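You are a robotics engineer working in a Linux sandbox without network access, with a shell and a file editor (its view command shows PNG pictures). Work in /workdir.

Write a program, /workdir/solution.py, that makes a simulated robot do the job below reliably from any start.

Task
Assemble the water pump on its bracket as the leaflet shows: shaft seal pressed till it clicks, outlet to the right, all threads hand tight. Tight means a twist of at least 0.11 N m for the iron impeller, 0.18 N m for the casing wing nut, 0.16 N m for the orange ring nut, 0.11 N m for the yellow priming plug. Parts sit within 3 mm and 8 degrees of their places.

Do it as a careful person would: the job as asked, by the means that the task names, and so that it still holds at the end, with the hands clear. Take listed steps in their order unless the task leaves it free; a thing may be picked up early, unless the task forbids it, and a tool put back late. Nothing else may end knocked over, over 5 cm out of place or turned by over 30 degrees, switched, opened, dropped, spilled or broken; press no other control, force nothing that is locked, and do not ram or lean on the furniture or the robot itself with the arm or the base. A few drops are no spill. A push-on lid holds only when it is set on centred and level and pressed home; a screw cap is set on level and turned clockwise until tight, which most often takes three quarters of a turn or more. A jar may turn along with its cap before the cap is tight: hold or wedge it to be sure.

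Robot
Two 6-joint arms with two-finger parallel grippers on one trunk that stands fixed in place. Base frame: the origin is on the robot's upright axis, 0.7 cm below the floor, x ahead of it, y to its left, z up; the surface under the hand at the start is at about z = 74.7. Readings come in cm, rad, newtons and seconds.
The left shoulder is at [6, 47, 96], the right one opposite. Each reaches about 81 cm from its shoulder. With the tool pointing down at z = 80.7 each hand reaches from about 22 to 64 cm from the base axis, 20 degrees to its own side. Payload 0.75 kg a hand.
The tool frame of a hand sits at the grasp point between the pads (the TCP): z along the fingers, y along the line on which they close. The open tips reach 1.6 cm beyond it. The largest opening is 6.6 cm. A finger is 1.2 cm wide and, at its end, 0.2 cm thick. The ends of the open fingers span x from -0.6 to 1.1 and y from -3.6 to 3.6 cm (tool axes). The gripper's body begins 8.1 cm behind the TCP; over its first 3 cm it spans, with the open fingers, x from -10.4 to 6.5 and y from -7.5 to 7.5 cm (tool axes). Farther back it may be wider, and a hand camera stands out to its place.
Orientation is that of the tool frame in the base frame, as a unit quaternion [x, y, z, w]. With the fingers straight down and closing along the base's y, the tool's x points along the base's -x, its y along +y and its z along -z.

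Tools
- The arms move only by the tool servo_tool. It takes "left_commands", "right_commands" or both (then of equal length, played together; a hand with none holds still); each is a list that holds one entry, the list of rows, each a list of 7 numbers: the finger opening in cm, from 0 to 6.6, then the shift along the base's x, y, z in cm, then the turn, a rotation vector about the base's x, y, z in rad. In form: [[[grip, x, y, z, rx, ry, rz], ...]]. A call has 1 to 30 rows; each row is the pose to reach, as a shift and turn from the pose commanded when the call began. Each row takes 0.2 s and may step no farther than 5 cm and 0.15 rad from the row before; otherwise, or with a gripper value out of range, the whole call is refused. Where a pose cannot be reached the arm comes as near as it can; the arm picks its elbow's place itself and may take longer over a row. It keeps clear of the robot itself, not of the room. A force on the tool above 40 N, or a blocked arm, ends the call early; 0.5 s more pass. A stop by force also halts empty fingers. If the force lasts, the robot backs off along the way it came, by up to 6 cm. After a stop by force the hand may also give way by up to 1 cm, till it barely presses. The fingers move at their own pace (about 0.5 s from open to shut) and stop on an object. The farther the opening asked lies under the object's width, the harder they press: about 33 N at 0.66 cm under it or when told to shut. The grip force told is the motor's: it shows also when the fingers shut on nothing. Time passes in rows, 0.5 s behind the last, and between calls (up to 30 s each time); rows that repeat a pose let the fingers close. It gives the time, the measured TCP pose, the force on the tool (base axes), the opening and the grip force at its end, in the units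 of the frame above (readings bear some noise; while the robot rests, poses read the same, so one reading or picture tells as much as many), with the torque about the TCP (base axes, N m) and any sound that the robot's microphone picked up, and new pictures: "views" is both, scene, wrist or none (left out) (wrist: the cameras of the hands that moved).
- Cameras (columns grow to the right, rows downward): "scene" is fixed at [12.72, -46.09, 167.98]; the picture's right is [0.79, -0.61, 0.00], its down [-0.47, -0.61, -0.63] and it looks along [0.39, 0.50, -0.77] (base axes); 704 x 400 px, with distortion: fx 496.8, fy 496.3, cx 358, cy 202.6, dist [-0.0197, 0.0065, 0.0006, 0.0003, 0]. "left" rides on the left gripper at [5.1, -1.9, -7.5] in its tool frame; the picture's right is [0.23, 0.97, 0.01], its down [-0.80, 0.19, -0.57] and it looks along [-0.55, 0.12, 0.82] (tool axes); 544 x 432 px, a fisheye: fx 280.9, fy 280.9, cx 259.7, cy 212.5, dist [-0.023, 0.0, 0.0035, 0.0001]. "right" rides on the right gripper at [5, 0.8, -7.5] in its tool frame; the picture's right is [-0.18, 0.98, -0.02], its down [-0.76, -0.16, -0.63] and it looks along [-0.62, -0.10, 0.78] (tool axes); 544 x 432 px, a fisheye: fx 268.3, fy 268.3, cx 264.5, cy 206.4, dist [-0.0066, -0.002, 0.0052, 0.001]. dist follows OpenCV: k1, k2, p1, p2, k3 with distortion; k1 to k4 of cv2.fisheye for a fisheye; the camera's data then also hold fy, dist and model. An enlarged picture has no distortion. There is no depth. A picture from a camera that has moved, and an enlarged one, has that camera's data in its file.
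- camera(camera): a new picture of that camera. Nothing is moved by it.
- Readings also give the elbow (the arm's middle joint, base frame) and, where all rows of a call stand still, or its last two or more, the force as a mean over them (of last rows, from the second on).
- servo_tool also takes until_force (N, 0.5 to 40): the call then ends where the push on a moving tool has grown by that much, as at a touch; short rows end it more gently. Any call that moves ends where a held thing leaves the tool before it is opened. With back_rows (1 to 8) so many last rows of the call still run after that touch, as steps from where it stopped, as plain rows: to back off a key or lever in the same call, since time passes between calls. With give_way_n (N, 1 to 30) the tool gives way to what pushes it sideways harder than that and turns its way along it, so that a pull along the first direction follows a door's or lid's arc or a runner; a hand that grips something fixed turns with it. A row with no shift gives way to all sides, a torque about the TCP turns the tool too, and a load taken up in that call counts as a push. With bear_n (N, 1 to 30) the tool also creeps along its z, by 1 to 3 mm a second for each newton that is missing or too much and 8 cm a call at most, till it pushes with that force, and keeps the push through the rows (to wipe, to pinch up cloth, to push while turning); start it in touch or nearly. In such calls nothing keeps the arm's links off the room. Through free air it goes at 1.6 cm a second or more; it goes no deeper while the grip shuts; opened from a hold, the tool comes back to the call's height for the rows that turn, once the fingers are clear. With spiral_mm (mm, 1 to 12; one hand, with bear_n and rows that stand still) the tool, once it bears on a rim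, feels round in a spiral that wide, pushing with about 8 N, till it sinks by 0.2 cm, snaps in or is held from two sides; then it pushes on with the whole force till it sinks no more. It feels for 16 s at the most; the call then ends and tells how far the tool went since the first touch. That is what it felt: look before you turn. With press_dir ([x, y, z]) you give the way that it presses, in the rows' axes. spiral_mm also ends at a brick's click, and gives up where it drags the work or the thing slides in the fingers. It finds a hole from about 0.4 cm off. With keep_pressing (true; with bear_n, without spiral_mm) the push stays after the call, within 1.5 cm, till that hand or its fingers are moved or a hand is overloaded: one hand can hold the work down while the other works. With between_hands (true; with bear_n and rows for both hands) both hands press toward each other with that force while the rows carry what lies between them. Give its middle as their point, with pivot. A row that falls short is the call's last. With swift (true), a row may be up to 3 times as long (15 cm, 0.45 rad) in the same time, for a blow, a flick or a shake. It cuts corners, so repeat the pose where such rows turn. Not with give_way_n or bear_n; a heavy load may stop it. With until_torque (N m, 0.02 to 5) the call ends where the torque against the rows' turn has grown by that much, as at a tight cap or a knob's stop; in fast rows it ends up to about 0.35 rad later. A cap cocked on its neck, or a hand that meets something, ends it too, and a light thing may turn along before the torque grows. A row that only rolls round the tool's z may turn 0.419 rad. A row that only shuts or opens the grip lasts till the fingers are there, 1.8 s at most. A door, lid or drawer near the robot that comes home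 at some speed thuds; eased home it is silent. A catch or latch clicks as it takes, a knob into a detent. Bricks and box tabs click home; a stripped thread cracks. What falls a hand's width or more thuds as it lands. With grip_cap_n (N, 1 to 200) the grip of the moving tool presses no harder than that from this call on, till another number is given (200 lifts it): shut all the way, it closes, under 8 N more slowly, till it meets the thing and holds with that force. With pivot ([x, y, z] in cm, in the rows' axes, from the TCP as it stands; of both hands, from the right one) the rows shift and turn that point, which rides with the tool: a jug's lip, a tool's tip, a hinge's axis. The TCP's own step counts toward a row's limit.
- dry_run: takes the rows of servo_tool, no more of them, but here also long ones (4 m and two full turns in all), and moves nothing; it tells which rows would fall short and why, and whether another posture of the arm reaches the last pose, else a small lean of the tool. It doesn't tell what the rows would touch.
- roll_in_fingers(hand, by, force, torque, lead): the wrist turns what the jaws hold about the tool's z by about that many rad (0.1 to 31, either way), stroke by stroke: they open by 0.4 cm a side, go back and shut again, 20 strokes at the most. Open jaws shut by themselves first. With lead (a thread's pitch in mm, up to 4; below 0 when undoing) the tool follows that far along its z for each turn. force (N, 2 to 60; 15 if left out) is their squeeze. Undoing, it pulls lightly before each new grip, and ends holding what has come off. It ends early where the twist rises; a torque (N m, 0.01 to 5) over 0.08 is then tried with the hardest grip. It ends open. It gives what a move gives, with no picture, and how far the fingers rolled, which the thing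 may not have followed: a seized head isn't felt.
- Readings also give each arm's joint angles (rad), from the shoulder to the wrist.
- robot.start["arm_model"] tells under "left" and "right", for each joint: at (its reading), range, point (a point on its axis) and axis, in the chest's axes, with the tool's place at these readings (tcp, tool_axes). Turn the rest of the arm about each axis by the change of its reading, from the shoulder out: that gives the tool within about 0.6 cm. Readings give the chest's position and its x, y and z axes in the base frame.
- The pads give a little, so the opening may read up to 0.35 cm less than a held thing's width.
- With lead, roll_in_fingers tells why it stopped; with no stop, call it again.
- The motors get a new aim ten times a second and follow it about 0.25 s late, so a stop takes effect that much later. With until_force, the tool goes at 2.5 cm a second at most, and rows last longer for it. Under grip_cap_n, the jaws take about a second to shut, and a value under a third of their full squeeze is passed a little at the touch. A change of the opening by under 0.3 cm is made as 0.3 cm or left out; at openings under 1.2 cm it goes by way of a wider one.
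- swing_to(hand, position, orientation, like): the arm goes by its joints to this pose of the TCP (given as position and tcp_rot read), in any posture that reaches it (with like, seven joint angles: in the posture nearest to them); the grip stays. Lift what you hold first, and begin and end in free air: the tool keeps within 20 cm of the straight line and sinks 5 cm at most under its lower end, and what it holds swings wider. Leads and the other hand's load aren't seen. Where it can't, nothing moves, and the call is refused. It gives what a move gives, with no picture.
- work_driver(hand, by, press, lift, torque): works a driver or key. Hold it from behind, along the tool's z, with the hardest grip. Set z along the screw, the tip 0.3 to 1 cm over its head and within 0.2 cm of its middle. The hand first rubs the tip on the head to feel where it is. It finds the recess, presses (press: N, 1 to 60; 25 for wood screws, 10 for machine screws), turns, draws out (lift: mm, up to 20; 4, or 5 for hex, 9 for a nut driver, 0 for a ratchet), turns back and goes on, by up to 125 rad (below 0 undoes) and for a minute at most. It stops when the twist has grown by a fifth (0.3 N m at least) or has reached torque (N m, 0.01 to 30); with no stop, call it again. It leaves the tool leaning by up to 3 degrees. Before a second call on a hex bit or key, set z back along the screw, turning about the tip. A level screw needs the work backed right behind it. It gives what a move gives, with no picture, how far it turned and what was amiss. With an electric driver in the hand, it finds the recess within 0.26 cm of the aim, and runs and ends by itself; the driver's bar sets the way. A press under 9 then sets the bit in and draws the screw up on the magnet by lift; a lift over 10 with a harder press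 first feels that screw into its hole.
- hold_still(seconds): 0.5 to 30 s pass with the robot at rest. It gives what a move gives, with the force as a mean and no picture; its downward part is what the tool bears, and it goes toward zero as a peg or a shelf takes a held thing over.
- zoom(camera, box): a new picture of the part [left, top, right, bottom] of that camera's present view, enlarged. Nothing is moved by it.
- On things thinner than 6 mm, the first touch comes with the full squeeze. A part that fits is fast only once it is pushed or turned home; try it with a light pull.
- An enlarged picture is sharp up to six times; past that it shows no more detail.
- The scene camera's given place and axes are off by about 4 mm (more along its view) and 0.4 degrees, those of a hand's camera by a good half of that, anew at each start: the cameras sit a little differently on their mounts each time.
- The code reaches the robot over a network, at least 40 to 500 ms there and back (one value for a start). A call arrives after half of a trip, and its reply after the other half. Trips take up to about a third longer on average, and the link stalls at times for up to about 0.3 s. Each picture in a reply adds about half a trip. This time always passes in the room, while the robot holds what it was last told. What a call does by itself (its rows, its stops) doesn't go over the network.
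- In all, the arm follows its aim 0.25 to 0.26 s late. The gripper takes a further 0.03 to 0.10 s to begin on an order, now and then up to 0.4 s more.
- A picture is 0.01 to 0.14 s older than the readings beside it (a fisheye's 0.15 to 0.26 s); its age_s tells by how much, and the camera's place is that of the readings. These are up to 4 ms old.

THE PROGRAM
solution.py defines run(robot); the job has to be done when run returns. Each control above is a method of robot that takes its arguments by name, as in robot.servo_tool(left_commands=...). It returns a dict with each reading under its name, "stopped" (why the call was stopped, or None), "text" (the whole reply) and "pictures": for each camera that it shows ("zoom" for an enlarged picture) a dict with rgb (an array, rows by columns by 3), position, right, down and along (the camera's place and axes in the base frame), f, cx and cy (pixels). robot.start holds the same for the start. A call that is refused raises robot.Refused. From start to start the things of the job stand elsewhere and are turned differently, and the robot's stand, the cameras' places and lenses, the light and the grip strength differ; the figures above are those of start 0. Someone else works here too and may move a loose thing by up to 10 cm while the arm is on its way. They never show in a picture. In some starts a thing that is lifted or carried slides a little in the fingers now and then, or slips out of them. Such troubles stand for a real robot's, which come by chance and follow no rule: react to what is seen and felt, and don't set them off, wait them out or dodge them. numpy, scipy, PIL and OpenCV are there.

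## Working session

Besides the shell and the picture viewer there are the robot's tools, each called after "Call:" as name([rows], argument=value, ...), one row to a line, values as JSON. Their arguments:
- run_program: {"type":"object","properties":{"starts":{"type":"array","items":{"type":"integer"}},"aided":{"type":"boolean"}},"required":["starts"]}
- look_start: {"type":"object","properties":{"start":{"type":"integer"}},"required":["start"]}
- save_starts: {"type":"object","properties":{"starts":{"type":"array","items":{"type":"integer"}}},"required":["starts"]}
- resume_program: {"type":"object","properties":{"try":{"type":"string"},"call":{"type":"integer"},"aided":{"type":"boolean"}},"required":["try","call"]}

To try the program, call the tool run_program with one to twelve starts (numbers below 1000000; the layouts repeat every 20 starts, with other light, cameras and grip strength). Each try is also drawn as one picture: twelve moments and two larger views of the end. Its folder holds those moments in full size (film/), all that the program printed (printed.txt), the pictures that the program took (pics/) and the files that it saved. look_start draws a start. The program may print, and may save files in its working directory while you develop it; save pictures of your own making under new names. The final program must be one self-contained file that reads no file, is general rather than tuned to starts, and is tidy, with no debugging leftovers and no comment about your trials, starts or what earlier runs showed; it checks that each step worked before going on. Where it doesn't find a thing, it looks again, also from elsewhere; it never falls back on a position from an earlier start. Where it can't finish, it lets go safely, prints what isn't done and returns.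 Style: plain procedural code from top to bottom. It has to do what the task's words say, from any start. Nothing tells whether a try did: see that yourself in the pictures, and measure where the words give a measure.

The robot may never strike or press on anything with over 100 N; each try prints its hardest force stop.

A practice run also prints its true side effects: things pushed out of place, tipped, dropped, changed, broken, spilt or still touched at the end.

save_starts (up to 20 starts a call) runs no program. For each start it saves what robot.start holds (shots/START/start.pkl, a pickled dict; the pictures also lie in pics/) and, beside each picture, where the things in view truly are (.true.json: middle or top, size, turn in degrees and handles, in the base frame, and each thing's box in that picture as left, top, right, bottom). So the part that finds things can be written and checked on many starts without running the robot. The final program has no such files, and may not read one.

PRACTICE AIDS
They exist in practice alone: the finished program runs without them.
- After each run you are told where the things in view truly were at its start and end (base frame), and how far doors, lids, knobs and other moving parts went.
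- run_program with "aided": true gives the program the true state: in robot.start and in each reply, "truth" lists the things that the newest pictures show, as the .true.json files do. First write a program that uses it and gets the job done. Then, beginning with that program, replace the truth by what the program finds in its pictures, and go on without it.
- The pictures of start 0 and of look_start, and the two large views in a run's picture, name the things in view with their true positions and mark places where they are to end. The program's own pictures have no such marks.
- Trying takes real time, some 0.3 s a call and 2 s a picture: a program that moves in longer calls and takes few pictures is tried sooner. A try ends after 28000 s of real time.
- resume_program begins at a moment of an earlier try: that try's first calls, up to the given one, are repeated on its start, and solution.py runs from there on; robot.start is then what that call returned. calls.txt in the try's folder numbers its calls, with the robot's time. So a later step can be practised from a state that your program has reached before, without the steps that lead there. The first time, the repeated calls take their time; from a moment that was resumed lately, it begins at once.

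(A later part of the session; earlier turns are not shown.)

```bash
cd /workdir/dev && cat src/45_handle.py src/50_screw.py
```

```text
# ---------------------------------------------------------------- taking and setting down

STIFFNESS = np.array([43.0, 265, 600, 600, 600, 600])    # of the joints, in N m per rad


def squeeze(hand, opening):
    play(hand, [ARM[hand]["aim"]] * 2, opening)


def same_turn(kind, pose, like):
    """The pose turned about the part's own axis, as far as that changes nothing, to be nearest the other one."""
    turn = inv(pose) @ like
    angle = np.arctan2(turn[1, 0] - turn[0, 1], turn[0, 0] + turn[1, 1])
    return pose @ spin(2, angle - wrapped(angle, 2 * np.pi if kind == "casing" else np.pi if kind in WINGED else 1e-6))


def sway_of(view, screen):
    """How far from its known place the pump shows in this picture."""
    return fit(assembly(), [view], np.repeat([0.001, 0.08], 3), [screen], (6, 3, 1.5))[0]


def sight(hand, name, reach, on_pump=False):
    """Measure anew where the part is. Returns whether it was seen."""
    body = BODY[name]
    kind, old = body["kind"], body["pose"]
    view = close_up(hand, skin_of(kind, old), reach + 0.6 + on_pump)
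    if on_pump:
        view["pose"] = inv(sway_of(view, (kind, old))) @ view["pose"]
    guesses = turned(old, middle_of(kind, old), np.arange(-3, 5) * np.pi / 8 if kind in WINGED else 0.0)
    others = [(other["kind"], other["pose"]) for other in BODY.values() if other is not body]
    pose, likeness = recognise(kind, guesses, [view], [reach, reach, 0.25 if on_pump else 0.12], others)
    if not on_pump or likeness < -0.1: say('sight', name, twist_between(old, same_turn(kind, pose, old)) * [57, 57, 57, 10, 10, 10], likeness)
    show('sight', view, [(kind, pose)], standing(name))
    seen = likeness > (-0.22 if on_pump else -0.15)
    if seen:
        body["pose"] = same_turn(kind, pose, old)
    return seen


def levelled(pose):
    """The pose stood upright if it nearly is."""
    return frame(UP * yaw_of(pose), pose[:3, 3]) if tilt_of(pose) < 0.08 else pose


def depth_of(body, tool):
    """How far the finger tips are below the top of the part."""
    return skin_of(body["kind"], body["pose"])[:, 2].max() - carry_points(tool, TIP)[2]


def way_out(hand, name):
    """The shift that a gripped part needs before it can be lifted: out from under the pump's overhangs, or nearer to the arm."""
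    kind, pose, tool = BODY[name]["kind"], BODY[name]["pose"], tool_pose(hand)
    offset, skin = (middle_of(kind, pose) - BODY["bracket"]["pose"][:3, 3]) * [1, 1, 0], skin_of(kind, pose)[::2]
    if kind == "gasket" and norm(offset) < STUD_CIRCLE:
        return -1.3 * offset * (tilt_of(pose) < 0.15) if norm(offset) < 1.3 else STUD_CIRCLE * unit(offset) - offset + 2 * UP
    if kind == "casing" and norm(offset) > 8 and overreach(hand, tool) > 1.5:
        shifts = -overreach(hand, tool) * spin(2, heading(hand, tool[:3, 3]) + np.array([0, 0.3, -0.3, 0.6, -0.6]))[:, :3, 0]
        return max(shifts, key=lambda shift: room_at(np.vstack([skin + shift / 2, skin + shift]), name, 1.0).min())
    column = np.vstack(skin + np.arange(1, 10, 0.5)[:, None, None] * UP)
    shifts = np.outer(np.arange(0, 4.1, 0.5), unit(offset)) * (pose[2, 3] < ROOM["bench"] + 2)
    return max(shifts, key=lambda shift: min(0.6, *(distance_to(*piece, column + shift).min() for piece in assembly())))


def take(hand, name, grip, width):
    """Go to the part, grip it and lift it."""
    body = BODY[name]
    kind = body["kind"]
    thin = kind in ("shim", "washer") or kind == "wing nut" and tilt_of(body["pose"]) > 1
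    soft = kind == "neck ring"
    above = depth_of(body, body["pose"] @ grip) + 0.6
    travel(hand, raised(hand, levelled(body["pose"]) @ grip, above + 1.2), width + 1.0)
    for reach, height in ((0.8, above), (0.25, min(above, 0.45))):
        seen = sight(hand, name, reach)
        goal = levelled(body["pose"]) @ grip
        if not seen or norm(twist_between(tool_pose(hand), goal)[:3]) > 0.45:
            raise Setback(f"the {name} is not where it was")
        if sink(hand, shifted(goal, height * UP), 0.5) > 0.6 and bearing(hand, 4):
            raise Setback(f"something bars the way to the {name}")
        settle(hand, shifted(goal, height * UP), 0.08)
    for last in (False, False, True):
        if sink(hand, shifted(goal, -(0.05 + 0.15 * thin) * UP), 0.2) > 0.1 * thin - 0.28 or last:
            break
        say('overshot', tip_miss(hand, goal) * 10)
        rise(hand, 1.2)
    say('at grip', tip_miss(hand, goal) * 10, LINK['readings'][hand + '_contact_force'][2])
    if tip_miss(hand, goal)[2] < -0.9:
        raise Setback(f"the fingers do not get down to the {name}")
    squeeze(hand, (width - 0.33) * soft)
    say('gap', gap_of(hand), width, LINK['readings'][hand + '_gripper_force'])
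    if shut_on_nothing(hand) or gap_of(hand) > width + 0.3:
        raise Setback(f"the fingers have missed the {name}")
    held, shift = inv(tool_pose(hand)) @ levelled(body["pose"]), way_out(hand, name)
    if shift.any():
        say('way out', shift)
        follow(hand, joints_for(hand, shifted(tool_pose(hand), 0.7 * UP + np.outer([0.2, 1], shift))), pace=1.0)
    if "force" in rise(hand, ROOM["bench"] + 14 - body["pose"][2, 3] if kind == "gasket" else 2.5) or shut_on_nothing(hand):
        raise Setback(f"the {name} does not come up")
    body.update(hand=hand, held=held)
    if kind != "gasket":
        watch(hand)


def watch(hand, seat=None):
    """Measure how the part sits in the fingers and, given its seat, where that is from this posture."""
    body, tool = load_of(hand), tool_pose(hand)
    kind, pose = body["kind"], tool @ body["held"]
    view = close_up(hand, np.vstack([skin_of(kind, pose), skin_of(kind, pose if seat is None else seat)]), 1.0)
    found, likeness = recognise(kind, pose, [view], [0.6 if kind == "neck ring" else 0.3] * 2 + [0.3], assembly(), 0.1)
    if likeness < -0.12 and in_sight(skin_of(kind, pose), view["pose"][:3, 3], assembly()).mean() < 0.35:    # behind a stud
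        found, likeness = pose, 0.0
    elif likeness < -0.05:
        hinge = tool @ frame(shift=TIP)
        guesses = [turned(hinge @ spin(1, tilt) @ inv(hinge) @ pose, hinge[:3, 3], turn)
                   for tilt, turn in zip(*combinations(np.arange(-0.8, 0.9, 0.2), [-0.35, 0, 0.35]))]
        slipped, better = recognise(kind, guesses, [view], [0.8, 0.8, 0.8], assembly(), 0.15, 4)
        if better > likeness + 0.03:
            found, likeness = slipped, better
    found = same_turn(kind, fit([(kind, found)], [view], np.repeat([0.05, 0.1], 3), assembly(), (2, 1.2))[0] @ found, pose)
    play_left = max(distance_to(*finger, skin_of(kind, found)).min() for finger in gripper_solids(tool, gap_of(hand))[:2])
    change = twist_between(body['held'], inv(tool) @ found) * [57, 57, 57, 10, 10, 10]; show('watch', view, [(kind, found)], assembly())
    if seat is None or likeness < -0.25 or play_left > 0.45: say('watch', change.round(1), likeness, play_left)
    if likeness < -0.25 or play_left > 0.45 or shut_on_nothing(hand):
        raise Setback(f"the {kind} is not seen in the fingers")
    body.update(pose=found, held=inv(tool) @ found)
    if seat is None:
        return None
    seen = sway_of(view, (kind, found)) @ seat
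    say('watch', change.round(1), likeness, 'sway', ((seen - seat)[:3, 3] * 10).round(1), 'off', (twist_between(seen, found) * [57, 57, 57, 10, 10, 10]).round(1))
    if kind == "plug" and (found - seen)[2, 3] > 1.25 and in_sight(
            skin_of("washer", BODY["washer"]["pose"]), view["pose"][:3, 3], [(kind, found), *hands_in(view)]).mean() > 0.5:
        if not (sight(hand, "washer", 0.4, True) and on_guide("washer", 0.45)):
            raise Setback("the washer has shifted")
        say('washer', (BODY["washer"]["pose"] - seats_of('washer')[0])[:3, 3] * 10)
    return seen


def let_go(hand, opening=None):
    """Open the fingers, by default just as far as the held part needs."""
    body = load_of(hand)
    if body:
        body.update(hand=None, pose=tool_pose(hand) @ body["held"])
    squeeze(hand, opening or gap_of(hand) + {"neck ring": 0.75, "gasket": 0.5}.get(body and body["kind"], 1.0))


def set_down(hand, goal):
    body = load_of(hand)
    tool = goal @ inv(body["held"])
    travel(hand, raised(hand, tool, 1.2))
    sink(hand, shifted(tool, -0.3 * UP), 0.25, 0.3)
    let_go(hand)
    rise(hand, depth_of(body, tool_pose(hand)) + 2)


def wiggle(hand):
    """Let the finger tips feel round in a small spiral."""
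    angles, radii = np.arange(29) * np.pi / 4, np.interp(np.arange(29), [0, 18, 25, 28], [0.03, 0.14, 0.14, 0])
    turns = frame(spin(2, angles)[:, :3, 0] * radii[:, None] / (TOOL_LENGTH + TIP[2]))
    play(hand, ARM[hand]["aim"] @ frame(shift=-TOOL_LENGTH * UP) @ turns @ frame(shift=TOOL_LENGTH * UP))


def insert(hand, name, seat):
    """Lower the held part over its guide until it is down and centred."""
    body = BODY[name]
    _, entry, enough, lowest = np.multiply(SEATS[body["kind"]], ROOM["size"])

    def tool_for(above):
        lead = (BODY["washer"]["pose"] - seat)[:3, 3] * [1, 1, 0] if name == "plug" and above > 0.8 else 0
        tool = shifted(seen, above * UP + lead) @ inv(body["held"])
        if (tool[2, 2] > -0.25 or norm(wrist_offset(hand, tool)) > 60
                or crowding(shifted(tool, 1.2 * UP), gap_of(hand), name) > 1.2):
            raise Setback(f"the {name} has turned in the fingers")
        return tool

    seen, height = seat, entry
    travel(hand, raised(hand, tool_for(lowest), height + 1.5 - lowest))
    seen = watch(hand, seat)
    for count in range(12):
        follow(hand, joints_for(hand, tool_for(height + 0.8)), pace=1.0)
        sink(hand, tool_for(height + 0.35), 0.3)
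        seen = shifted(watch(hand, seat), spin(2, 2.4 * count)[:3, 0] * 0.015 * max(count - 3, 0) * (height > enough))
        settle(hand, tool_for(height + 0.2), 0.05, 8)
        say('aligned', (tip_miss(hand, tool_for(height)) * 10).round(1))
        for above in [above for above in (height - 0.25, height - 0.5) if above > lowest + 0.25] + [lowest]:
            goal = tool_for(above)
            if sink(hand, goal, *((0.15, 0.7) if above > height - 0.6 else (0.3, 0.4))) > max(0.1, enough - above):
                before = tip_miss(hand, goal)
                wiggle(hand)
                say('wiggle', above, before * 10, tip_miss(hand, goal) * 10, LINK['readings'][hand + '_contact_force'][2])
            ended = above == lowest or tip_miss(hand, goal)[2] < -0.2
            if ended or body["kind"] == "wing nut":
                say('down', (tip_miss(hand, tool_for(lowest)) * 10).round(1), LINK['readings'][hand + '_contact_force'], near_truth(body))
                seen = watch(hand, seat)
            if ended or tilt_of(body["pose"]) > 0.12:
                break
        *aside, height = (body["pose"] - seen)[:3, 3]
        if height < enough and tilt_of(body["pose"]) < 0.2 and norm(aside) < CENTRED.get(name, 0.8) * (0.6 + 0.05 * count):
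            return
        if tilt_of(body["pose"]) > 0.12:
            height = entry
    raise Setback(f"the {name} does not go on")


def lay_gasket(hand, seat):
    """Lower the limp gasket between the studs, land its far side beyond the lip and draw it back against it."""
    tool = seat @ inv(BODY["gasket"]["held"])
    across = unit((seat[:3, 3] - carry_points(tool, TIP)) * [1, 1, 0])
    travel(hand, raised(hand, tool, 7.5 + DROOP))
    for height, lead, step in ((6.9, -0.1, 0.4), (1 + DROOP, 0.25, 0.7), (DROOP, 0.4, 0.3), (1.4, 0.1, 0.25), (0.9, 0, 0.25)):
        goal = raised(hand, shifted(tool, lead * across), height)
        sink(hand, goal, step)
        say('gasket', height, tip_miss(hand, goal) * 10, near_truth(dict(BODY['gasket'], pose=seat)))
        if shut_on_nothing(hand):
            raise Setback("the gasket has slipped out")
        if height == 1 + DROOP:
            tool = sway_of(close_up(hand, skin_of("gasket", seat), 1.0), ("gasket", shifted(seat, DROOP * UP))) @ tool


def clicked():
    return LINK["heard"].endswith(("snap", "click"))


def press_home(hand):
    """Bear down on the held part, each time harder or a little to another side, until it is heard to snap in."""
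    aim, joints, tip = ARM[hand]["aim"], joints_now(hand), frame(shift=TIP)
    levers = twist_between(forward(hand, joints) @ tip, forward(hand, joints + 1e-4 * np.eye(6)) @ tip)[:, 3:] / 1e-2
    for count, force in enumerate((20, 20, 23, 23, 26, 26, 29, 32)):
        push = spin(2, joints[0] + 2.4 * (count - 1))[:3, :3] @ [-5 * (count > 0), 0, -force]
        shares = np.interp(np.arange(28), [0, 15, 19, 26], [0, 1, 1, 0])
        if play(hand, forward(hand, inverse(hand, aim) + np.outer(shares, levers @ push / STIFFNESS))):
            play(hand, aim)
        say('press', force, LINK['heard'], LINK['readings'][hand + '_position'], LINK['readings'][hand + '_contact_force'])
        if clicked():
            return
        rise(hand, 0.5)
        play(hand, aim)
    raise Setback("the seal has not clicked")


def nudge_gasket(seat):
    """Push the gasket off the lip: set the shut fingers beside it where it stands out, and open them."""
    body = BODY["gasket"]
    tools, _, prices = grips_of("gasket")
    off = (body["pose"] - seat)[:3, 3] * [1, 1, 0]
    outward = unit((carry_points(seat @ tools, [TIP])[:, 0] - seat[:3, 3]) * [1, 1, 0])
    goals = shifted(seat @ tools, outward * (0.8 + norm(off)) + 0.06 * UP)
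    costs = np.array([grip_costs(hand, "gasket", seat) for hand in HANDS]) + prices + 30 * (1 - outward @ unit(off))
    index, cost = cheapest(costs, lambda _, grip: price_of(
        crowding(shifted(goals[grip], np.outer([0.4, 2, 4], UP)), [0, 1.2], "gasket").max()))
    if cost > 25:
        raise Setback("no finger gets beside the gasket")
    hand, goal = HANDS[index[0]], goals[index[1]]
    travel(hand, raised(hand, goal, 1.5), 0)
    sink(hand, goal, 0.3)
    for _ in range(8):
        if 0.12 < norm(tip_miss(hand, goal) * [1, 1, 2]) < 1:
            trim(hand, goal)
    say('nudge', hand, off * 10, cost, tip_miss(hand, goal) * 10)
    squeeze(hand, 1.0 + 2 * norm(off))
    squeeze(hand, 0)
    rise(hand, 5, FULL_OPEN / 4)
    return hand


# ---------------------------------------------------------------- threads

NOTCH = np.pi / 36    # strokes are planned in steps of this angle
TIGHT = {"impeller": 0.11, "wing nut": 0.18, "plug": 0.11, "ring nut": 0.16}    # N m
MARGIN = 0.13    # by how much a single reading of the twist has to be higher


def free_opening(kind):
    """The opening at which the fingers can turn round the part."""
    return grips_of(kind)[1][abs(grips_of(kind)[0][:, 2, 1]) < 0.1].max() + 1.0


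def idle_turns(kind):
    """For each grip, through what angle it may slip before it drives the part by its wings."""
    tools, widths, _ = grips_of(kind, True)
    ahead = tools[:, 0, 1] * tools[:, 1, 1]
    return np.maximum(0.9 - ahead * np.where(widths > 1.5, 6, 1), 0) * (widths > 1) * (kind in WINGED)


def stroke_lengths(hand, name, place):
    """For each turn of the part at that place and each grip, through what angle the hand can turn it clockwise."""
    tools, widths, _ = grips_of(kind_of(name), True)
    poses = (frame(np.outer(NOTCH * np.arange(72), UP), place + 0.15 * UP)[:, None] @ tools).reshape(-1, 4, 4)
    _, first, same = np.unique(np.round(poses.reshape(-1, 16), 3) + 0.0, axis=0, return_index=True, return_inverse=True)
    fine = (strain(hand, shifted(poses[first], UP)) < 2.5) & (poses[first, 2, 2] < -0.52) & (abs(poses[first, 2, 1]) < 0.2)
    fine[fine] = crowding(poses[first[fine]], free_opening(kind_of(name)), name) < 0.85
    for width in set(widths):
        own = fine & (widths[first % len(tools)] == width)
        fine[own] = crowding(poses[first[own]], width, name) < 0.85
    fine = fine[same].reshape(72, -1)
    return NOTCH * (np.cumprod([np.roll(fine, back, 0) for back in range(37)], 0).sum(0) - 1)


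def regrip(hand, body, goal, width):
    """Shut the fingers anew on a part that sits on its thread. Returns whether they hold it as they should."""
    opening, ends = free_opening(body["kind"]), np.array([tool_pose(hand), goal])
    way = forward(hand, np.linspace(*inverse(hand, ends), 20))
    arch = np.outer(np.interp(range(20), [0, 2, 14, 19], [0.4, 0.9, 0.9, 0.7]), UP)
    way = shifted(way, np.linspace(*carry_points(ends, [TIP])[:, 0], 20) + arch - carry_points(way, [TIP])[:, 0])
    if norm(tip_miss(hand, goal)) > 1.5 or follow(hand, joints_for(hand, way), opening, trust=0.6):
        travel(hand, raised(hand, goal, depth_of(body, goal) + 1), opening)
    sink(hand, shifted(goal, 0.12 * UP), 0.4)
    settle(hand, goal, 0.13, 5)
    if norm(twist_between(tool_pose(hand), goal) * [4, 4, 4, 1, 1, 1]) > 0.9:
        say('REGRIP off', twist_between(tool_pose(hand), goal) * [57, 57, 57, 10, 10, 10])
        return False
    before = tip_miss(hand, goal)
    reckon_aim(hand)
    squeeze(hand, 0)
    say('regrip', before * 10, tip_miss(hand, goal) * 10, gap_of(hand), width)
    if (0.95 if body["kind"] == "wing nut" else width - 0.5) < gap_of(hand) < width + 0.4:
        body.update(hand=hand, held=inv(goal) @ body["pose"])
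    else:
        say('REGRIP failed', gap_of(hand), width, tip_miss(hand, goal) * 10)
        squeeze(hand, opening)
    return body["hand"] == hand


def stroke(hand, body, angle, pace, press):
    """Turn the held part clockwise about its upright axis and let go under load. Returns the twist that it stood."""
    axis, gap = body["pose"][:3, 3], gap_of(hand)
    way = turned(shifted(body["pose"] @ inv(body["held"]), -press * UP), axis, np.linspace(0, -angle, 30))
    way = way[:max([4, *np.flatnonzero(strain(hand, way) < np.inf) + 1])]
    held_up = "torque" in follow(hand, joints_for(hand, way[1:]), pace=pace, trust=0.0, until_torque=TIGHT[body["kind"]] + MARGIN)
    if held_up:
        follow(hand, joints_for(hand, turned(tool_pose(hand), axis, -0.08)), trust=0.0)
    say('twist', hand, round(np.degrees(angle)), 'lean', round(np.degrees(np.pi - tilt_of(way[0]))), 'err', (twist_between(way[-1], tool_pose(hand)) * [57, 57, 57, 10, 10, 10]).round(1), 'Fz', LINK['readings'][hand + '_contact_force'][2], 'Mz', LINK['readings'][hand + '_moment'][2], 'gap', gap, gap_of(hand))
    twist = (LINK["readings"][hand + "_moment"][2] + MARGIN * held_up) * (gap_of(hand) > gap - 0.35)
    let_go(hand, free_opening(body["kind"]))
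    body["pose"] = frame(UP * yaw_of(body["pose"]), axis)
    return twist


def screw_home(hand, name, seat):
    """Turn the part down its thread, stroke by stroke, until it is tight. Returns the hand that did it."""
    body, axis = BODY[name], seat[:3, 3]
    kind = body["kind"]
    tools, widths, prices = grips_of(kind, True)
    lengths = np.array([stroke_lengths(own, name, axis) for own in HANDS])
    gains = 2 * np.sqrt(np.clip(lengths - idle_turns(kind), 0, 1.6)) + 0.3 * lengths
    merits = np.where(lengths > 0, gains - 0.4 * prices - 1.5 * (np.pi - tilt_of(tools)) ** 2, -np.inf)
    say('strokes', np.degrees(lengths.max(2).max(1)), 'least', np.degrees((lengths - idle_turns(kind)).max(2).min(1)))
    twists, firm, unseen, was_down = [0.1], 0, 0, body["pose"][2, 3] < axis[2] + 0.2
    for _ in range(90):
        height, notch = max(body["pose"][2, 3] - axis[2], 0), round(yaw_of(body["pose"]) / NOTCH) % 72
        body["pose"] = frame(UP * yaw_of(body["pose"]), axis + height * UP)
        if body["hand"]:
            side, grip = HANDS.index(hand), norm(tools - inv(body["held"]), axis=(1, 2)).argmin()
        else:
            choices = merits[:, notch] + 0.7 * np.array([[own == hand] for own in HANDS])
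            if choices.max() == -np.inf:
                raise Setback(f"no grip can turn the {name}")
            side, grip = np.unravel_index(choices.argmax(), choices.shape)
            hand = HANDS[side]
        firm_before, firm, slow = firm, 0, height < 0.25
        press = 0.15 if len(twists) > 1 or was_down or body["hand"] else 0.45    # harder until the thread has caught
        most, pace = (0.22, 0.3) if was_down and len(twists) < 5 else (1.8, 0.5) if slow else (3.1, 1.0)
        if body["hand"] or regrip(hand, body, turned(body["pose"], axis, -0.03) @ tools[grip], widths[grip]):
            twists.append(stroke(hand, body, np.clip(lengths[side, notch, grip], 0.2, most), pace, press))
            spare = twists[-1] - min(np.median(twists[:12]), 0.1 if was_down else 0.2) - TIGHT[kind]
            firm = (firm_before + 1 + 2 * spare / MARGIN) * (spare > 0)
        if not sight(hand, name, 0.1, True):
            rise(hand, depth_of(body, tool_pose(hand)) + 1.5)
            unseen += not sight(hand, name, 0.3, True)
        say('TORQUE', twists[-1] - np.median(twists[:12]), firm, 'height', body['pose'][2, 3] - axis[2], 'tilt', round(np.degrees(tilt_of(body['pose']))), 'yaw', round(np.degrees(yaw_of(body['pose']))), near_truth(body))
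        if unseen > 1 or not on_guide(name):
            raise Setback(f"the {name} is not on its thread")
        if firm >= 3 and body["pose"][2, 3] - axis[2] < min(0.15 + 0.02 * firm, 0.35):
            return hand
        if not firm and abs(wrapped(yaw_of(body["pose"]) - notch * NOTCH, np.pi if slow else 2 * np.pi)) < 0.2:
            merits[side] -= 0.3 * (norm(tools - tools[grip], axis=(1, 2)) < 0.6) + 0.3 * (abs(widths - widths[grip]) < 0.1)
    raise Setback(f"the {name} does not get tight")
```

Call:
run_program(starts=[337,357,377,397,327,347], aided=true)

```text
start 337: the program ran to its end; ended at 503 s after 298 calls; force stops 0; side effects: none; picture: runs/037_start337/film.png
truly, at the start (base frame, cm): brass shim middle [46.1, -17.5, 75.6], turned -93.0 degrees; cream diffuser middle [32.9, 5.2, 77.0], turned 131.0 degrees; red neck ring middle [43.0, 42.8, 74.9]; large casing gasket middle [59.4, -23.1, 76.5], turned -96.0 degrees; blue pump casing middle [61.7, 20.6, 77.9], turned 21.0 degrees; check valve middle [60.9, -40.8, 75.7], turned -3.0 degrees; grey hose tail middle [73.1, 31.3, 76.7], turned -5.0 degrees; green plug washer middle [43.6, -21.7, 75.6], turned -95.0 degrees; shaft seal middle [71.9, -40.2, 75.2], turned -166.0 degrees; iron impeller middle [58.3, 36.9, 75.9], turned 167.0 degrees; casing wing nut middle [65.0, -8.5, 75.3], turned -16.0 degrees; casing wing nut middle [36.8, -4.5, 75.3], turned 128.0 degrees; casing wing nut middle [41.1, -7.1, 75.3], turned 70.0 degrees; orange ring nut middle [47.5, 22.0, 75.6], turned 177.0 degrees; yellow priming plug middle [63.0, 0.7, 75.7], turned -115.0 degrees; yellow tee spanner middle [48.0, -42.0, 79.9], turned -6.0 degrees
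truly, at the end (base frame, cm): brass shim middle [46.1, -17.5, 75.6], turned -93.0 degrees; cream diffuser middle [32.9, 5.2, 77.0], turned 131.0 degrees; red neck ring middle [43.0, 42.8, 74.9]; large casing gasket middle [59.4, -23.1, 76.5], turned -96.0 degrees; blue pump casing middle [30.3, -12.5, 77.9], turned -29.0 degrees; check valve middle [60.9, -40.8, 75.7], turned -3.0 degrees; grey hose tail middle [73.1, 31.3, 76.7], turned -5.0 degrees; green plug washer middle [43.6, -21.7, 75.6], turned -95.0 degrees; shaft seal middle [71.9, -40.2, 75.2], turned -166.0 degrees; iron impeller middle [58.3, 36.9, 75.9], turned 167.0 degrees; casing wing nut middle [65.0, -8.5, 75.3], turned -16.0 degrees; casing wing nut middle [36.8, -4.5, 75.3], turned 128.0 degrees; casing wing nut middle [41.1, -7.1, 75.3], turned 70.0 degrees; orange ring nut middle [47.5, 22.0, 75.6], turned 177.0 degrees; yellow priming plug middle [68.4, 1.0, 75.5], turned -24.0 degrees; yellow tee spanner middle [48.0, -42.0, 79.9], turned -6.0 degrees
Setback at 473 s: the fingers have missed the plug
real 424 cpu 82 pics 73 mem 327

start 357: the program ran to its end; ended at 553 s after 284 calls; force stops 0; side effects: none; picture: runs/037_start357/film.png
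truly, at the start (base frame, cm): brass shim middle [46.1, -17.5, 75.6], turned -93.0 degrees; cream diffuser middle [32.9, 5.2, 77.0], turned 131.0 degrees; red neck ring middle [43.0, 42.8, 74.9]; large casing gasket middle [59.4, -23.1, 76.5], turned -96.0 degrees; blue pump casing middle [61.7, 20.6, 77.9], turned 21.0 degrees; check valve middle [60.9, -40.8, 75.7], turned -3.0 degrees; grey hose tail middle [73.1, 31.3, 76.7], turned -5.0 degrees; green plug washer middle [43.6, -21.7, 75.6], turned -95.0 degrees; shaft seal middle [71.9, -40.2, 75.2], turned -166.0 degrees; iron impeller middle [58.3, 36.9, 75.9], turned 167.0 degrees; casing wing nut middle [65.0, -8.5, 75.3], turned -16.0 degrees; casing wing nut middle [36.8, -4.5, 75.3], turned 128.0 degrees; casing wing nut middle [41.1, -7.1, 75.3], turned 70.0 degrees; orange ring nut middle [47.5, 22.0, 75.6], turned 177.0 degrees; yellow priming plug middle [63.0, 0.7, 75.7], turned -115.0 degrees; yellow tee spanner middle [48.0, -42.0, 79.9], turned -6.0 degrees
truly, at the end (base frame, cm): brass shim middle [46.1, -17.5, 75.6], turned -93.0 degrees; cream diffuser middle [32.9, 5.2, 77.0], turned 131.0 degrees; red neck ring middle [43.0, 42.8, 74.9]; large casing gasket middle [59.4, -23.1, 76.5], turned -96.0 degrees; blue pump casing middle [30.3, -6.4, 77.9], turned -29.0 degrees; check valve middle [60.9, -40.8, 75.7], turned -3.0 degrees; grey hose tail middle [73.1, 31.3, 76.7], turned -5.0 degrees; green plug washer middle [43.6, -21.7, 75.6], turned -95.0 degrees; shaft seal middle [71.9, -40.2, 75.2], turned -166.0 degrees; iron impeller middle [58.3, 36.9, 75.9], turned 167.0 degrees; casing wing nut middle [65.0, -8.5, 75.3], turned -16.0 degrees; casing wing nut middle [36.8, -4.5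, 75.3], turned 128.0 degrees; casing wing nut middle [41.1, -7.1, 75.3], turned 70.0 degrees; orange ring nut middle [47.5, 22.0, 75.6], turned 177.0 degrees; yellow priming plug middle [42.4, 12.6, 75.7], turned -148.0 degrees; yellow tee spanner middle [48.0, -42.0, 79.9], turned -6.0 degrees
real 450 cpu 82 pics 73 mem 319

start 377: the program ran to its end; ended at 407 s after 227 calls; force stops 0; side effects: none; picture: runs/037_start377/film.png
truly, at the start (base frame, cm): brass shim middle [46.1, -17.5, 75.6], turned -93.0 degrees; cream diffuser middle [32.9, 5.2, 77.0], turned 131.0 degrees; red neck ring middle [43.0, 42.8, 74.9]; large casing gasket middle [59.4, -23.1, 76.5], turned -96.0 degrees; blue pump casing middle [61.7, 20.6, 77.9], turned 21.0 degrees; check valve middle [60.9, -40.8, 75.7], turned -3.0 degrees; grey hose tail middle [73.1, 31.3, 76.7], turned -5.0 degrees; green plug washer middle [43.6, -21.7, 75.6], turned -95.0 degrees; shaft seal middle [71.9, -40.2, 75.2], turned -166.0 degrees; iron impeller middle [58.3, 36.9, 75.9], turned 167.0 degrees; casing wing nut middle [65.0, -8.5, 75.3], turned -16.0 degrees; casing wing nut middle [36.8, -4.5, 75.3], turned 128.0 degrees; casing wing nut middle [41.1, -7.1, 75.3], turned 70.0 degrees; orange ring nut middle [47.5, 22.0, 75.6], turned 177.0 degrees; yellow priming plug middle [63.0, 0.7, 75.7], turned -115.0 degrees
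truly, at the end (base frame, cm): brass shim middle [46.1, -17.5, 75.6], turned -93.0 degrees; cream diffuser middle [32.9, 5.2, 77.0], turned 131.0 degrees; red neck ring middle [43.0, 42.8, 74.9]; large casing gasket middle [59.4, -23.1, 76.5], turned -96.0 degrees; blue pump casing middle [60.7, 20.6, 77.9], turned 23.0 degrees; check valve middle [60.9, -40.8, 75.7], turned -3.0 degrees; grey hose tail middle [73.1, 31.3, 76.7], turned -5.0 degrees; green plug washer middle [43.6, -21.7, 75.6], turned -95.0 degrees; shaft seal middle [71.9, -40.2, 75.2], turned -166.0 degrees; iron impeller middle [58.3, 36.9, 75.9], turned 167.0 degrees; casing wing nut middle [65.0, -8.5, 75.3], turned -16.0 degrees; casing wing nut middle [36.8, -4.5, 75.3], turned 128.0 degrees; casing wing nut middle [41.1, -7.1, 75.3], turned 70.0 degrees; orange ring nut middle [47.5, 22.0, 75.6], turned 177.0 degrees; yellow priming plug middle [63.0, 0.7, 75.7], turned -115.0 degrees; yellow tee spanner middle [48.0, -42.0, 79.9], turned -6.0 degrees
Setback at 397 s: the left arm has not got to its goal: stopped in row 4 (left hand): the held thing left the tool; the commanded pose is now the measured one
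cost_if
    cost = cost_to_take(name)
  File "solution.py", line 1556, in cost_to_take
    for askew in (0, *slants_of(name)):
                      ~~~~~~~~~^^^^^^
  File "solution.py", line 1523, in slants_of
    return (0.25, -0.25, 0.55, -0.55) if tilt_of(BODY[name]["pose"]) > 0.3 or kind_of(name) in WINGED else ()
                                                 ~~~~^^^^^^
KeyError: 'casing'

real 375 cpu 76 pics 70 mem 323

start 397: the program ran to its end; ended at 478 s after 270 calls; force stops 0; side effects: none; picture: runs/037_start397/film.png
truly, at the start (base frame, cm): brass shim middle [46.1, -17.5, 75.6], turned -93.0 degrees; cream diffuser middle [32.9, 5.2, 77.0], turned 131.0 degrees; red neck ring middle [43.0, 42.8, 74.9]; large casing gasket middle [59.4, -23.1, 76.5], turned -96.0 degrees; blue pump casing middle [61.7, 20.6, 77.9], turned 21.0 degrees; check valve middle [60.9, -40.8, 75.7], turned -3.0 degrees; grey hose tail middle [73.1, 31.3, 76.7], turned -5.0 degrees; green plug washer middle [43.6, -21.7, 75.6], turned -95.0 degrees; shaft seal middle [71.9, -40.2, 75.2], turned -166.0 degrees; iron impeller middle [58.3, 36.9, 75.9], turned 167.0 degrees; casing wing nut middle [65.0, -8.5, 75.3], turned -16.0 degrees; casing wing nut middle [36.8, -4.5, 75.3], turned 128.0 degrees; casing wing nut middle [41.1, -7.1, 75.3], turned 70.0 degrees; orange ring nut middle [47.5, 22.0, 75.6], turned 177.0 degrees; yellow priming plug middle [63.0, 0.7, 75.7], turned -115.0 degrees; yellow tee spanner middle [48.0, -42.0, 79.9], turned -6.0 degrees
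truly, at the end (base frame, cm): brass shim middle [46.1, -17.5, 75.6], turned -93.0 degrees; cream diffuser middle [32.9, 5.2, 77.0], turned 131.0 degrees; red neck ring middle [43.0, 42.8, 74.9]; large casing gasket middle [59.4, -23.1, 76.5], turned -96.0 degrees; blue pump casing middle [30.4, -9.4, 77.9], turned -26.0 degrees; check valve middle [60.9, -40.8, 75.7], turned -3.0 degrees; grey hose tail middle [73.1, 31.3, 76.7], turned -5.0 degrees; green plug washer middle [43.6, -21.7, 75.6], turned -95.0 degrees; shaft seal middle [71.9, -40.2, 75.2], turned -166.0 degrees; iron impeller middle [58.3, 36.9, 75.9], turned 167.0 degrees; casing wing nut middle [65.0, -8.5, 75.3], turned -16.0 degrees; casing wing nut middle [36.8, -4.5, 75.3], turned 128.0 degrees; casing wing nut middle [41.1, -7.1, 75.3], turned 70.0 degrees; orange ring nut middle [47.5, 22.0, 75.6], turned 177.0 degrees; yellow priming plug middle [67.7, -0.4, 75.5], turned -51.0 degrees; yellow tee spanner middle [48.0, -42.0, 79.9], turned -6.0 degrees
Setback at 447 s: the fingers have missed the plug
real 402 cpu 75 pics 73 mem 328

start 327: the program ran to its end; ended at 414 s after 199 calls; force stops 0; side effects: none; picture: runs/037_start327/film.png
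truly, at the start (base frame, cm): brass shim middle [41.5, -14.4, 74.4], turned -95.0 degrees; cream diffuser middle [43.5, 19.5, 75.7], turned 90.0 degrees; red neck ring middle [52.0, 33.5, 73.6]; large casing gasket middle [54.4, -21.2, 75.2], turned -99.0 degrees; blue pump casing middle [57.0, 14.5, 76.6], turned -87.0 degrees; check valve middle [26.0, -9.0, 74.4], turned -6.0 degrees; grey hose tail middle [36.5, 33.0, 75.5], turned -32.0 degrees; green plug washer middle [44.4, -25.8, 74.4], turned -90.0 degrees; shaft seal middle [55.6, -36.9, 73.9], turned 159.0 degrees; iron impeller middle [59.8, 27.4, 74.6], turned -135.0 degrees; casing wing nut middle [36.4, -7.3, 74.1], turned -103.0 degrees; casing wing nut middle [31.0, -27.2, 74.1], turned 109.0 degrees; casing wing nut middle [31.8, 0.2, 74.1], turned 139.0 degrees; orange ring nut middle [27.7, 8.1, 74.4], turned -166.0 degrees; yellow priming plug middle [42.2, -4.6, 75.0], turned -175.0 degrees; yellow tee spanner middle [42.3, -39.6, 78.5], turned -9.0 degrees
truly, at the end (base frame, cm): brass shim middle [41.5, -14.4, 74.4], turned -95.0 degrees; cream diffuser middle [43.5, 19.5, 75.7], turned 90.0 degrees; red neck ring middle [52.0, 33.5, 73.6]; large casing gasket middle [54.4, -21.2, 75.2], turned -99.0 degrees; blue pump casing middle [57.0, 14.5, 76.6], turned -87.0 degrees; check valve middle [26.0, -9.0, 74.4], turned -6.0 degrees; grey hose tail middle [36.5, 33.0, 75.5], turned -32.0 degrees; green plug washer middle [44.4, -25.8, 74.4], turned -90.0 degrees; shaft seal middle [55.6, -36.9, 73.9], turned 159.0 degrees; iron impeller middle [59.8, 27.4, 74.6], turned -135.0 degrees; casing wing nut middle [36.4, -7.3, 74.1], turned -103.0 degrees; casing wing nut middle [31.0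, -27.2, 74.1], turned 109.0 degrees; casing wing nut middle [31.8, 0.2, 74.1], turned 139.0 degrees; orange ring nut middle [27.7, 8.1, 74.4], turned -166.0 degrees; yellow priming plug middle [42.2, -4.6, 75.0], turned -175.0 degrees; yellow tee spanner middle [42.3, -39.6, 78.5], turned -9.0 degrees
real 404 cpu 110 pics 66 mem 323

start 347: the program ran to its end; ended at 367 s after 196 calls; force stops 0; side effects: none; picture: runs/037_start347/film.png
truly, at the start (base frame, cm): brass shim middle [41.5, -14.4, 74.4], turned -95.0 degrees; cream diffuser middle [43.5, 19.5, 75.7], turned 90.0 degrees; red neck ring middle [52.0, 33.5, 73.6]; large casing gasket middle [54.4, -21.2, 75.2], turned -99.0 degrees; blue pump casing middle [57.0, 14.5, 76.6], turned -87.0 degrees; check valve middle [26.0, -9.0, 74.4], turned -6.0 degrees; grey hose tail middle [36.5, 33.0, 75.5], turned -32.0 degrees; green plug washer middle [44.4, -25.8, 74.4], turned -90.0 degrees; shaft seal middle [55.6, -36.9, 73.9], turned 159.0 degrees; iron impeller middle [59.8, 27.4, 74.6], turned -135.0 degrees; casing wing nut middle [36.4, -7.3, 74.1], turned -103.0 degrees; casing wing nut middle [31.0, -27.2, 74.1], turned 109.0 degrees; casing wing nut middle [31.8, 0.2, 74.1], turned 139.0 degrees; orange ring nut middle [27.7, 8.1, 74.4], turned -166.0 degrees; yellow priming plug middle [42.2, -4.6, 75.0], turned -175.0 degrees; yellow tee spanner middle [42.3, -39.6, 78.5], turned -9.0 degrees
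truly, at the end (base frame, cm): brass shim middle [41.5, -14.4, 74.4], turned -95.0 degrees; cream diffuser middle [43.5, 19.5, 75.7], turned 90.0 degrees; red neck ring middle [52.0, 33.5, 73.6]; large casing gasket middle [54.4, -21.2, 75.2], turned -99.0 degrees; blue pump casing middle [57.0, 14.5, 76.6], turned -87.0 degrees; check valve middle [26.0, -9.0, 74.4], turned -6.0 degrees; grey hose tail middle [36.5, 33.0, 75.5], turned -32.0 degrees; green plug washer middle [44.4, -25.8, 74.4], turned -90.0 degrees; shaft seal middle [55.6, -36.9, 73.9], turned 159.0 degrees; iron impeller middle [59.8, 27.4, 74.6], turned -135.0 degrees; casing wing nut middle [36.4, -7.3, 74.1], turned -103.0 degrees; casing wing nut middle [31.0, -27.2, 74.1], turned 109.0 degrees; casing wing nut middle [31.8, 0.2, 74.1], turned 139.0 degrees; orange ring nut middle [27.7, 8.1, 74.4], turned -166.0 degrees; yellow priming plug middle [42.2, -4.6, 75.0], turned -175.0 degrees; yellow tee spanner middle [42.3, -39.6, 78.5], turned -9.0 degrees
real 339 cpu 73 pics 65 mem 331
```

```bash
cd /workdir/dev && for s in 337 357 397 377; do echo == $s; ./lg 037:$s | tail -32 | cut -c1-200; done; ./lg 037:327 'hind|plan'; ./lg 037:347 'hind|plan'
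```

```text
== 337
== 037_start337
195 plan casing .00 ('left', False, ([23., 23.]), (3.9)) 4.70
195 plan casing .00 ('left', False, ([23., 23.]), (3.9)) 4.70
195 plan casing .00 ('left', False, ([23., 23.]), (3.9)) 4.70
243 plan casing .00 ('right', True, ([28., 29.]), (3.9)) .85
286 SETBACK the fingers have missed the plug 
295 plan casing .00 ('right', True, ([28., 29.]), (3.9)) .85
295 plan casing .00 ('right', True, ([28., 29.]), (3.9)) .85
== 357
== 037_start357
193 plan casing .00 ('left', False, ([17., 17.]), (3.9)) 4.27
193 plan casing .00 ('left', False, ([17., 17.]), (3.9)) 4.27
193 plan casing .00 ('left', False, ([17., 17.]), (3.9)) 4.27
235 plan casing .00 ('right', True, ([29., 29.]), (3.9)) .86
281 plan casing .00 ('right', True, ([29., 29.]), (3.9)) .86
281 plan casing .00 ('right', True, ([29., 29.]), (3.9)) .86
== 397
== 037_start397
193 plan casing .00 ('left', False, ([17., 17.]), (3.9)) 4.29
193 plan casing .00 ('left', False, ([17., 17.]), (3.9)) 4.29
193 plan casing .00 ('left', False, ([17., 17.]), (3.9)) 4.29
232 plan casing .00 ('right', True, ([29., 29.]), (3.9)) .86
258 SETBACK the fingers have missed the plug 
267 plan casing .00 ('right', True, ([29., 29.]), (3.9)) .86
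267 plan casing .00 ('right', True, ([29., 29.]), (3.9)) .86
== 377
== 037_start377
193 plan casing .00 ('left', False, ([23., 23.]), (3.9)) 4.72
193 plan casing .00 ('left', False, ([23., 23.]), (3.9)) 4.72
193 plan casing .00 ('left', False, ([23., 23.]), (3.9)) 4.72
219 !! (left hand): the held thing left the tool
219 SETBACK the left arm has not got to its goal: (left hand): the held thing left the tool
227 KeyError: 'casing'
== 037_start327
196 hind seal []
196 plan casing .00 ('left', True, ([28., 29.]), (3.8)) .96
196 hind []
196 plan casing .00 ('left', True, ([28., 29.]), (3.8)) .96
== 037_start347
193 hind seal []
193 plan casing .00 ('left', True, ([29., 29.]), (3.8)) .96
193 hind []
193 plan casing .00 ('left', True, ([29., 29.]), (3.8)) .96
```

```bash
cd /workdir/dev && cat lg; for s in 337 357 397; do echo == $s; sed -n '/STATE/,$p' ../runs/037_start$s/out.txt | cut -c1-200; done; cat sh.py calls.py t_blk.py
```

```text
#!/usr/bin/env python3
"""lg RUNGLOB [regex] [a-b] [width]"""
import sys, re, glob
pat = sys.argv[2] if sys.argv[2:] and sys.argv[2] else 'SETBACK|SEATED|plan |!!|Error'
lo, hi = map(int, sys.argv[3].split('-')) if sys.argv[3:] and sys.argv[3] else (0, 10**9)
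for run in sorted(glob.glob('/workdir/runs/' + sys.argv[1].replace(':', '_start'))):
    out, last = [], None
    for l in open(run + '/out.txt'):
        m = re.match(r'\[(\d+) c\d+\] (.*)', l); n, t = (int(m[1]), m[2]) if m else (n, l.strip())
        if not lo <= n <= hi or not re.search(pat, t): continue
        for a, b in [(r'array|np\.\w+64|checks.*|stopped in row \d+ |\(the readings.*|; the commanded.*|out of reach, approached as far as the arm can: row \d+ ', ''), ('the force on the tool passed its limit at', 'F'), (r' +', ' '), (r'\[ ', '['), (r'-?0\.(?=[ \]])', '0'), (r'(?<!\d)0\.', '.')]: t = re.sub(a, b, t)
        if t[:2] == '!!' and last == t[:16]: continue
        last = t[:16]; out.append(f'{n} {t}'[:int(sys.argv[4]) if sys.argv[4:] else 150])
    if out: print('==', run.split('/')[-1]); print('\n'.join(out))
== 337
[195 c72] STATE casing mount
[195 c73] plan casing 0.00 ('left', False, array([23., 23.]), np.float64(3.9)) 4.70
[198 c73] sight casing [ 0.15 -0.22  0.03  0.78  1.76 -1.84] 0.10
[209 c73] sight casing [ 0.17  0.14  0.1  -0.8   0.83  1.01] 0.08
[223 c73] at grip [0.58 0.17 1.32] 3.90
[224 c73] gap 3.86 3.87 26.90
[226 c73] watch [ 0.2 -0.3  0.2 -1.2 -0.2  0.6] 0.08 -0.02
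[243 c74] inspect casing [ 29.15 -12.2    0.17] tilt 0.19 0.12
[243 c75] plan casing 0.00 ('right', True, array([28., 29.]), np.float64(3.9)) 0.85
[243 c75] hind ['plug']
[243 c75] STATE plug carry
[253 c79] narrow [0 1 2 3 4 5 6] [0.55 0.89 0.24]
[254 c79] sight plug [-0.82 -1.15  0.45 -0.42  0.89  0.44] 0.17
[264 c79] sight plug [-0.51 -2.66  0.29 -1.17  0.52  0.04] 0.16
[285 c79] at grip [-2.7  -2.62 -2.46] 7.60
[286 c79] gap 0.00 3.18 19.80
[286 c79] SETBACK the fingers have missed the plug 
[291 c79] inspect plug [62.11  0.02  0.43] tilt 63.03 -0.35
[295 c80] inspect plug [64.63 -0.51  1.07] tilt 91.28 -0.29
[295 c81] plan casing 0.00 ('right', True, array([28., 29.]), np.float64(3.9)) 0.85
[295 c81] hind []
[295 c82] plan casing 0.00 ('right', True, array([28., 29.]), np.float64(3.9)) 0.85
== 357
[193 c73] STATE casing mount
[193 c73] plan casing 0.00 ('left', False, array([17., 17.]), np.float64(3.9)) 4.27
[196 c74] sight casing [ 0.09 -0.07 -0.09  0.36  1.07  0.09] 0.13
[202 c74] sight casing [-0.01 -0.19  0.18  0.23 -0.11 -0.67] 0.12
[215 c74] at grip [0.51 0.19 1.63] 3.30
[216 c74] gap 3.86 3.87 32.50
[218 c74] watch [-0.2 -0.3 -0.2 -0.4 -0.3  0.3] 0.09 -0.03
[235 c74] inspect casing [29.11 -6.17  0.19] tilt 0.10 0.13
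[235 c75] plan casing 0.00 ('right', True, array([29., 29.]), np.float64(3.9)) 0.86
[235 c76] hind ['plug']
[235 c76] STATE plug carry
[244 c79] narrow [0 1 2 3 4 5 6] [ 0.   -1.18  1.49]
[245 c79] sight plug [-1.59 -3.87  2.2  -0.79  0.85  1.2 ] 0.18
[251 c79] sight plug [-0.3  -1.87 -0.01 -0.02 -0.21 -0.5 ] 0.14
[267 c79] at grip [-4.53 -4.28 -8.45] 17.70
[268 c79] gap 1.64 3.08 33.00
[270 c80] watch [ 8.2  6.1 -9.7 -7.4 -2.8  2.2] -0.00 -0.00
[281 c80] inspect plug [41.25 11.39  1.  ] tilt 89.74 0.18
[281 c81] plan casing 0.00 ('right', True, array([29., 29.]), np.float64(3.9)) 0.86
[281 c82] hind []
[281 c82] plan casing 0.00 ('right', True, array([29., 29.]), np.float64(3.9)) 0.86
== 397
[193 c65] STATE casing mount
[193 c66] plan casing 0.00 ('left', False, array([17., 17.]), np.float64(3.9)) 4.29
[196 c66] sight casing [-0.35 -0.27 -0.08  1.25  0.04 -0.31] 0.16
[206 c66] sight casing [-0.01  0.03  0.15 -0.17 -0.05  0.28] 0.14
[214 c66] at grip [-0.74 -0.38  1.24] 4.00
[215 c66] gap 3.86 3.88 33.10
[217 c66] watch [ 0.  -0.2 -0.   0.1  0.6  0.2] 0.13 -0.02
[232 c66] inspect casing [29.18 -9.21  0.14] tilt 0.10 0.16
[232 c67] plan casing 0.00 ('right', True, array([29., 29.]), np.float64(3.9)) 0.86
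[232 c68] hind ['plug']
[232 c68] STATE plug carry
[240 c71] narrow [0 1 2 3 4 5] [-0.72  0.75 -0.07]
[241 c71] sight plug [-1.38 -4.35  1.24 -0.78 -0.15  1.22] 0.19
[248 c72] sight plug [-0.81 -1.52  0.38  0.08  0.59  0.03] 0.19
[257 c72] at grip [-1.39 -2.44 -2.72] 8.30
[258 c72] gap 0.00 3.18 24.00
[258 c72] SETBACK the fingers have missed the plug 
[263 c72] inspect plug [62.03  1.02  0.5 ] tilt 60.65 -0.33
[267 c73] inspect plug [62.34  1.73  1.19] tilt 89.96 -0.30
[267 c74] plan casing 0.00 ('right', True, array([29., 29.]), np.float64(3.9)) 0.86
[267 c75] hind []
[267 c75] plan casing 0.00 ('right', True, array([29., 29.]), np.float64(3.9)) 0.86
"""sh.py size cols RUN:START=filter ...: overlays. filter: tag substrings, a-b call range, or n,n,n"""
from lib import *
ims=[]; size=int(sys.argv[1])
for arg in sys.argv[3:]:
  runs,f=arg.split('=')
  for run in sorted(glob.glob('/workdir/runs/'+runs.replace(':','_start'))):
    last=None
    for tag,v,solids,screens,ROOM['size'] in shows(run):
        n=v['n']; label=f"{run.split('start')[-1]} {n} {tag} {solids[0][0] if solids else ''}"
        if any((int(x.split('-')[0])<=n<=int(x.split('-')[-1])) if x[0].isdigit() else x in label for x in f.split(',')):
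            v=with_rgb(run,v); k=size/v['rgb'].shape[1]
            im=ims.pop() if last==n else cv2.resize(v['rgb'],None,fx=k,fy=k,interpolation=cv2.INTER_AREA)
            if solids and not os.environ.get('RAW'):
                for p in visible_edges(solids,v,screens,int(size*.7))[1]: cv2.circle(im,tuple((((p+.5)*k-.5)*16).round().astype(int)),6,(0,255,255) if last==n else (255,0,255),-1,cv2.LINE_AA,4)
            if last!=n: cv2.putText(im,label,(2,11),0,.4,(0,0,0),3); cv2.putText(im,label,(2,11),0,.4,(255,255,0),1)
            ims.append(im); last=n
print(len(ims)); mont(ims[:48],'m.png',min(len(ims),int(sys.argv[2])))
from lib import *
for arg in sys.argv[1:]:
    runs,f=arg.split('='); lo,hi=map(int,f.split('-')); print('==',arg)
    for n,name,a,r in readlog(rundir(runs.replace(':','_start')))[1:]:
        if lo<=n<=hi and name=='servo_tool':
            h='left' if 'left_commands' in a else 'right'; rows=np.array(a[h+'_commands'][0])
            print(n,h[0],len(rows),rows[-1,0].round(2),rows[-1,1:].round(2).tolist(),r[h+'_position'],'F',np.round(r[h+'_contact_force']).astype(int).tolist(),'Mz',r[h+'_moment'][2],'gap',r[h+'_finger_gap'],r[h+'_gripper_force'])
from lib import *
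import sys
def where(run, state, calls, name):
    load_state(run, state)
    start, *L = readlog(run)
    for n, nm, a, r in L:
        if n in calls:
            LINK['readings'] = r
            hand = 'right' if 'right_commands' in a else 'left'
            tool = tool_pose(hand); own = gripper_points(gap_of(hand)); P = carry_points(tool, own)
            print(n, hand, tool[:3, 3], 'crowd', crowding(tool[None], gap_of(hand), name), r[hand + '_contact_force'], r[hand + '_moment'])
            for nme, b in BODY.items():
                d = distance_to(b['kind'], b['pose'], P)
                S = skin_of(b['kind'], b['pose']); e = np.min([distance_to(*g, S) for g in gripper_solids(tool, gap_of(hand))], 0)
                if min(d.min(), e.min()) < 2.5: print('   ', nme, round(d.min(), 2), own[d.argmin()], P[d.argmin()], '| rev', round(e.min(), 2), carry_points(inv(tool), S[e.argmin()]), S[e.argmin()])
            d = ROOM['obstacles'].query(P)[0]; print('    obst', round(d.min(), 2), own[d.argmin()], P[d.argmin()], 'bench', (P[:, 2] - ROOM['bench']).min())
if __name__ == '__main__':
    where(rundir(sys.argv[1].replace(':', '_start')), int(sys.argv[2]), list(map(int, sys.argv[4:])), sys.argv[3])
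```

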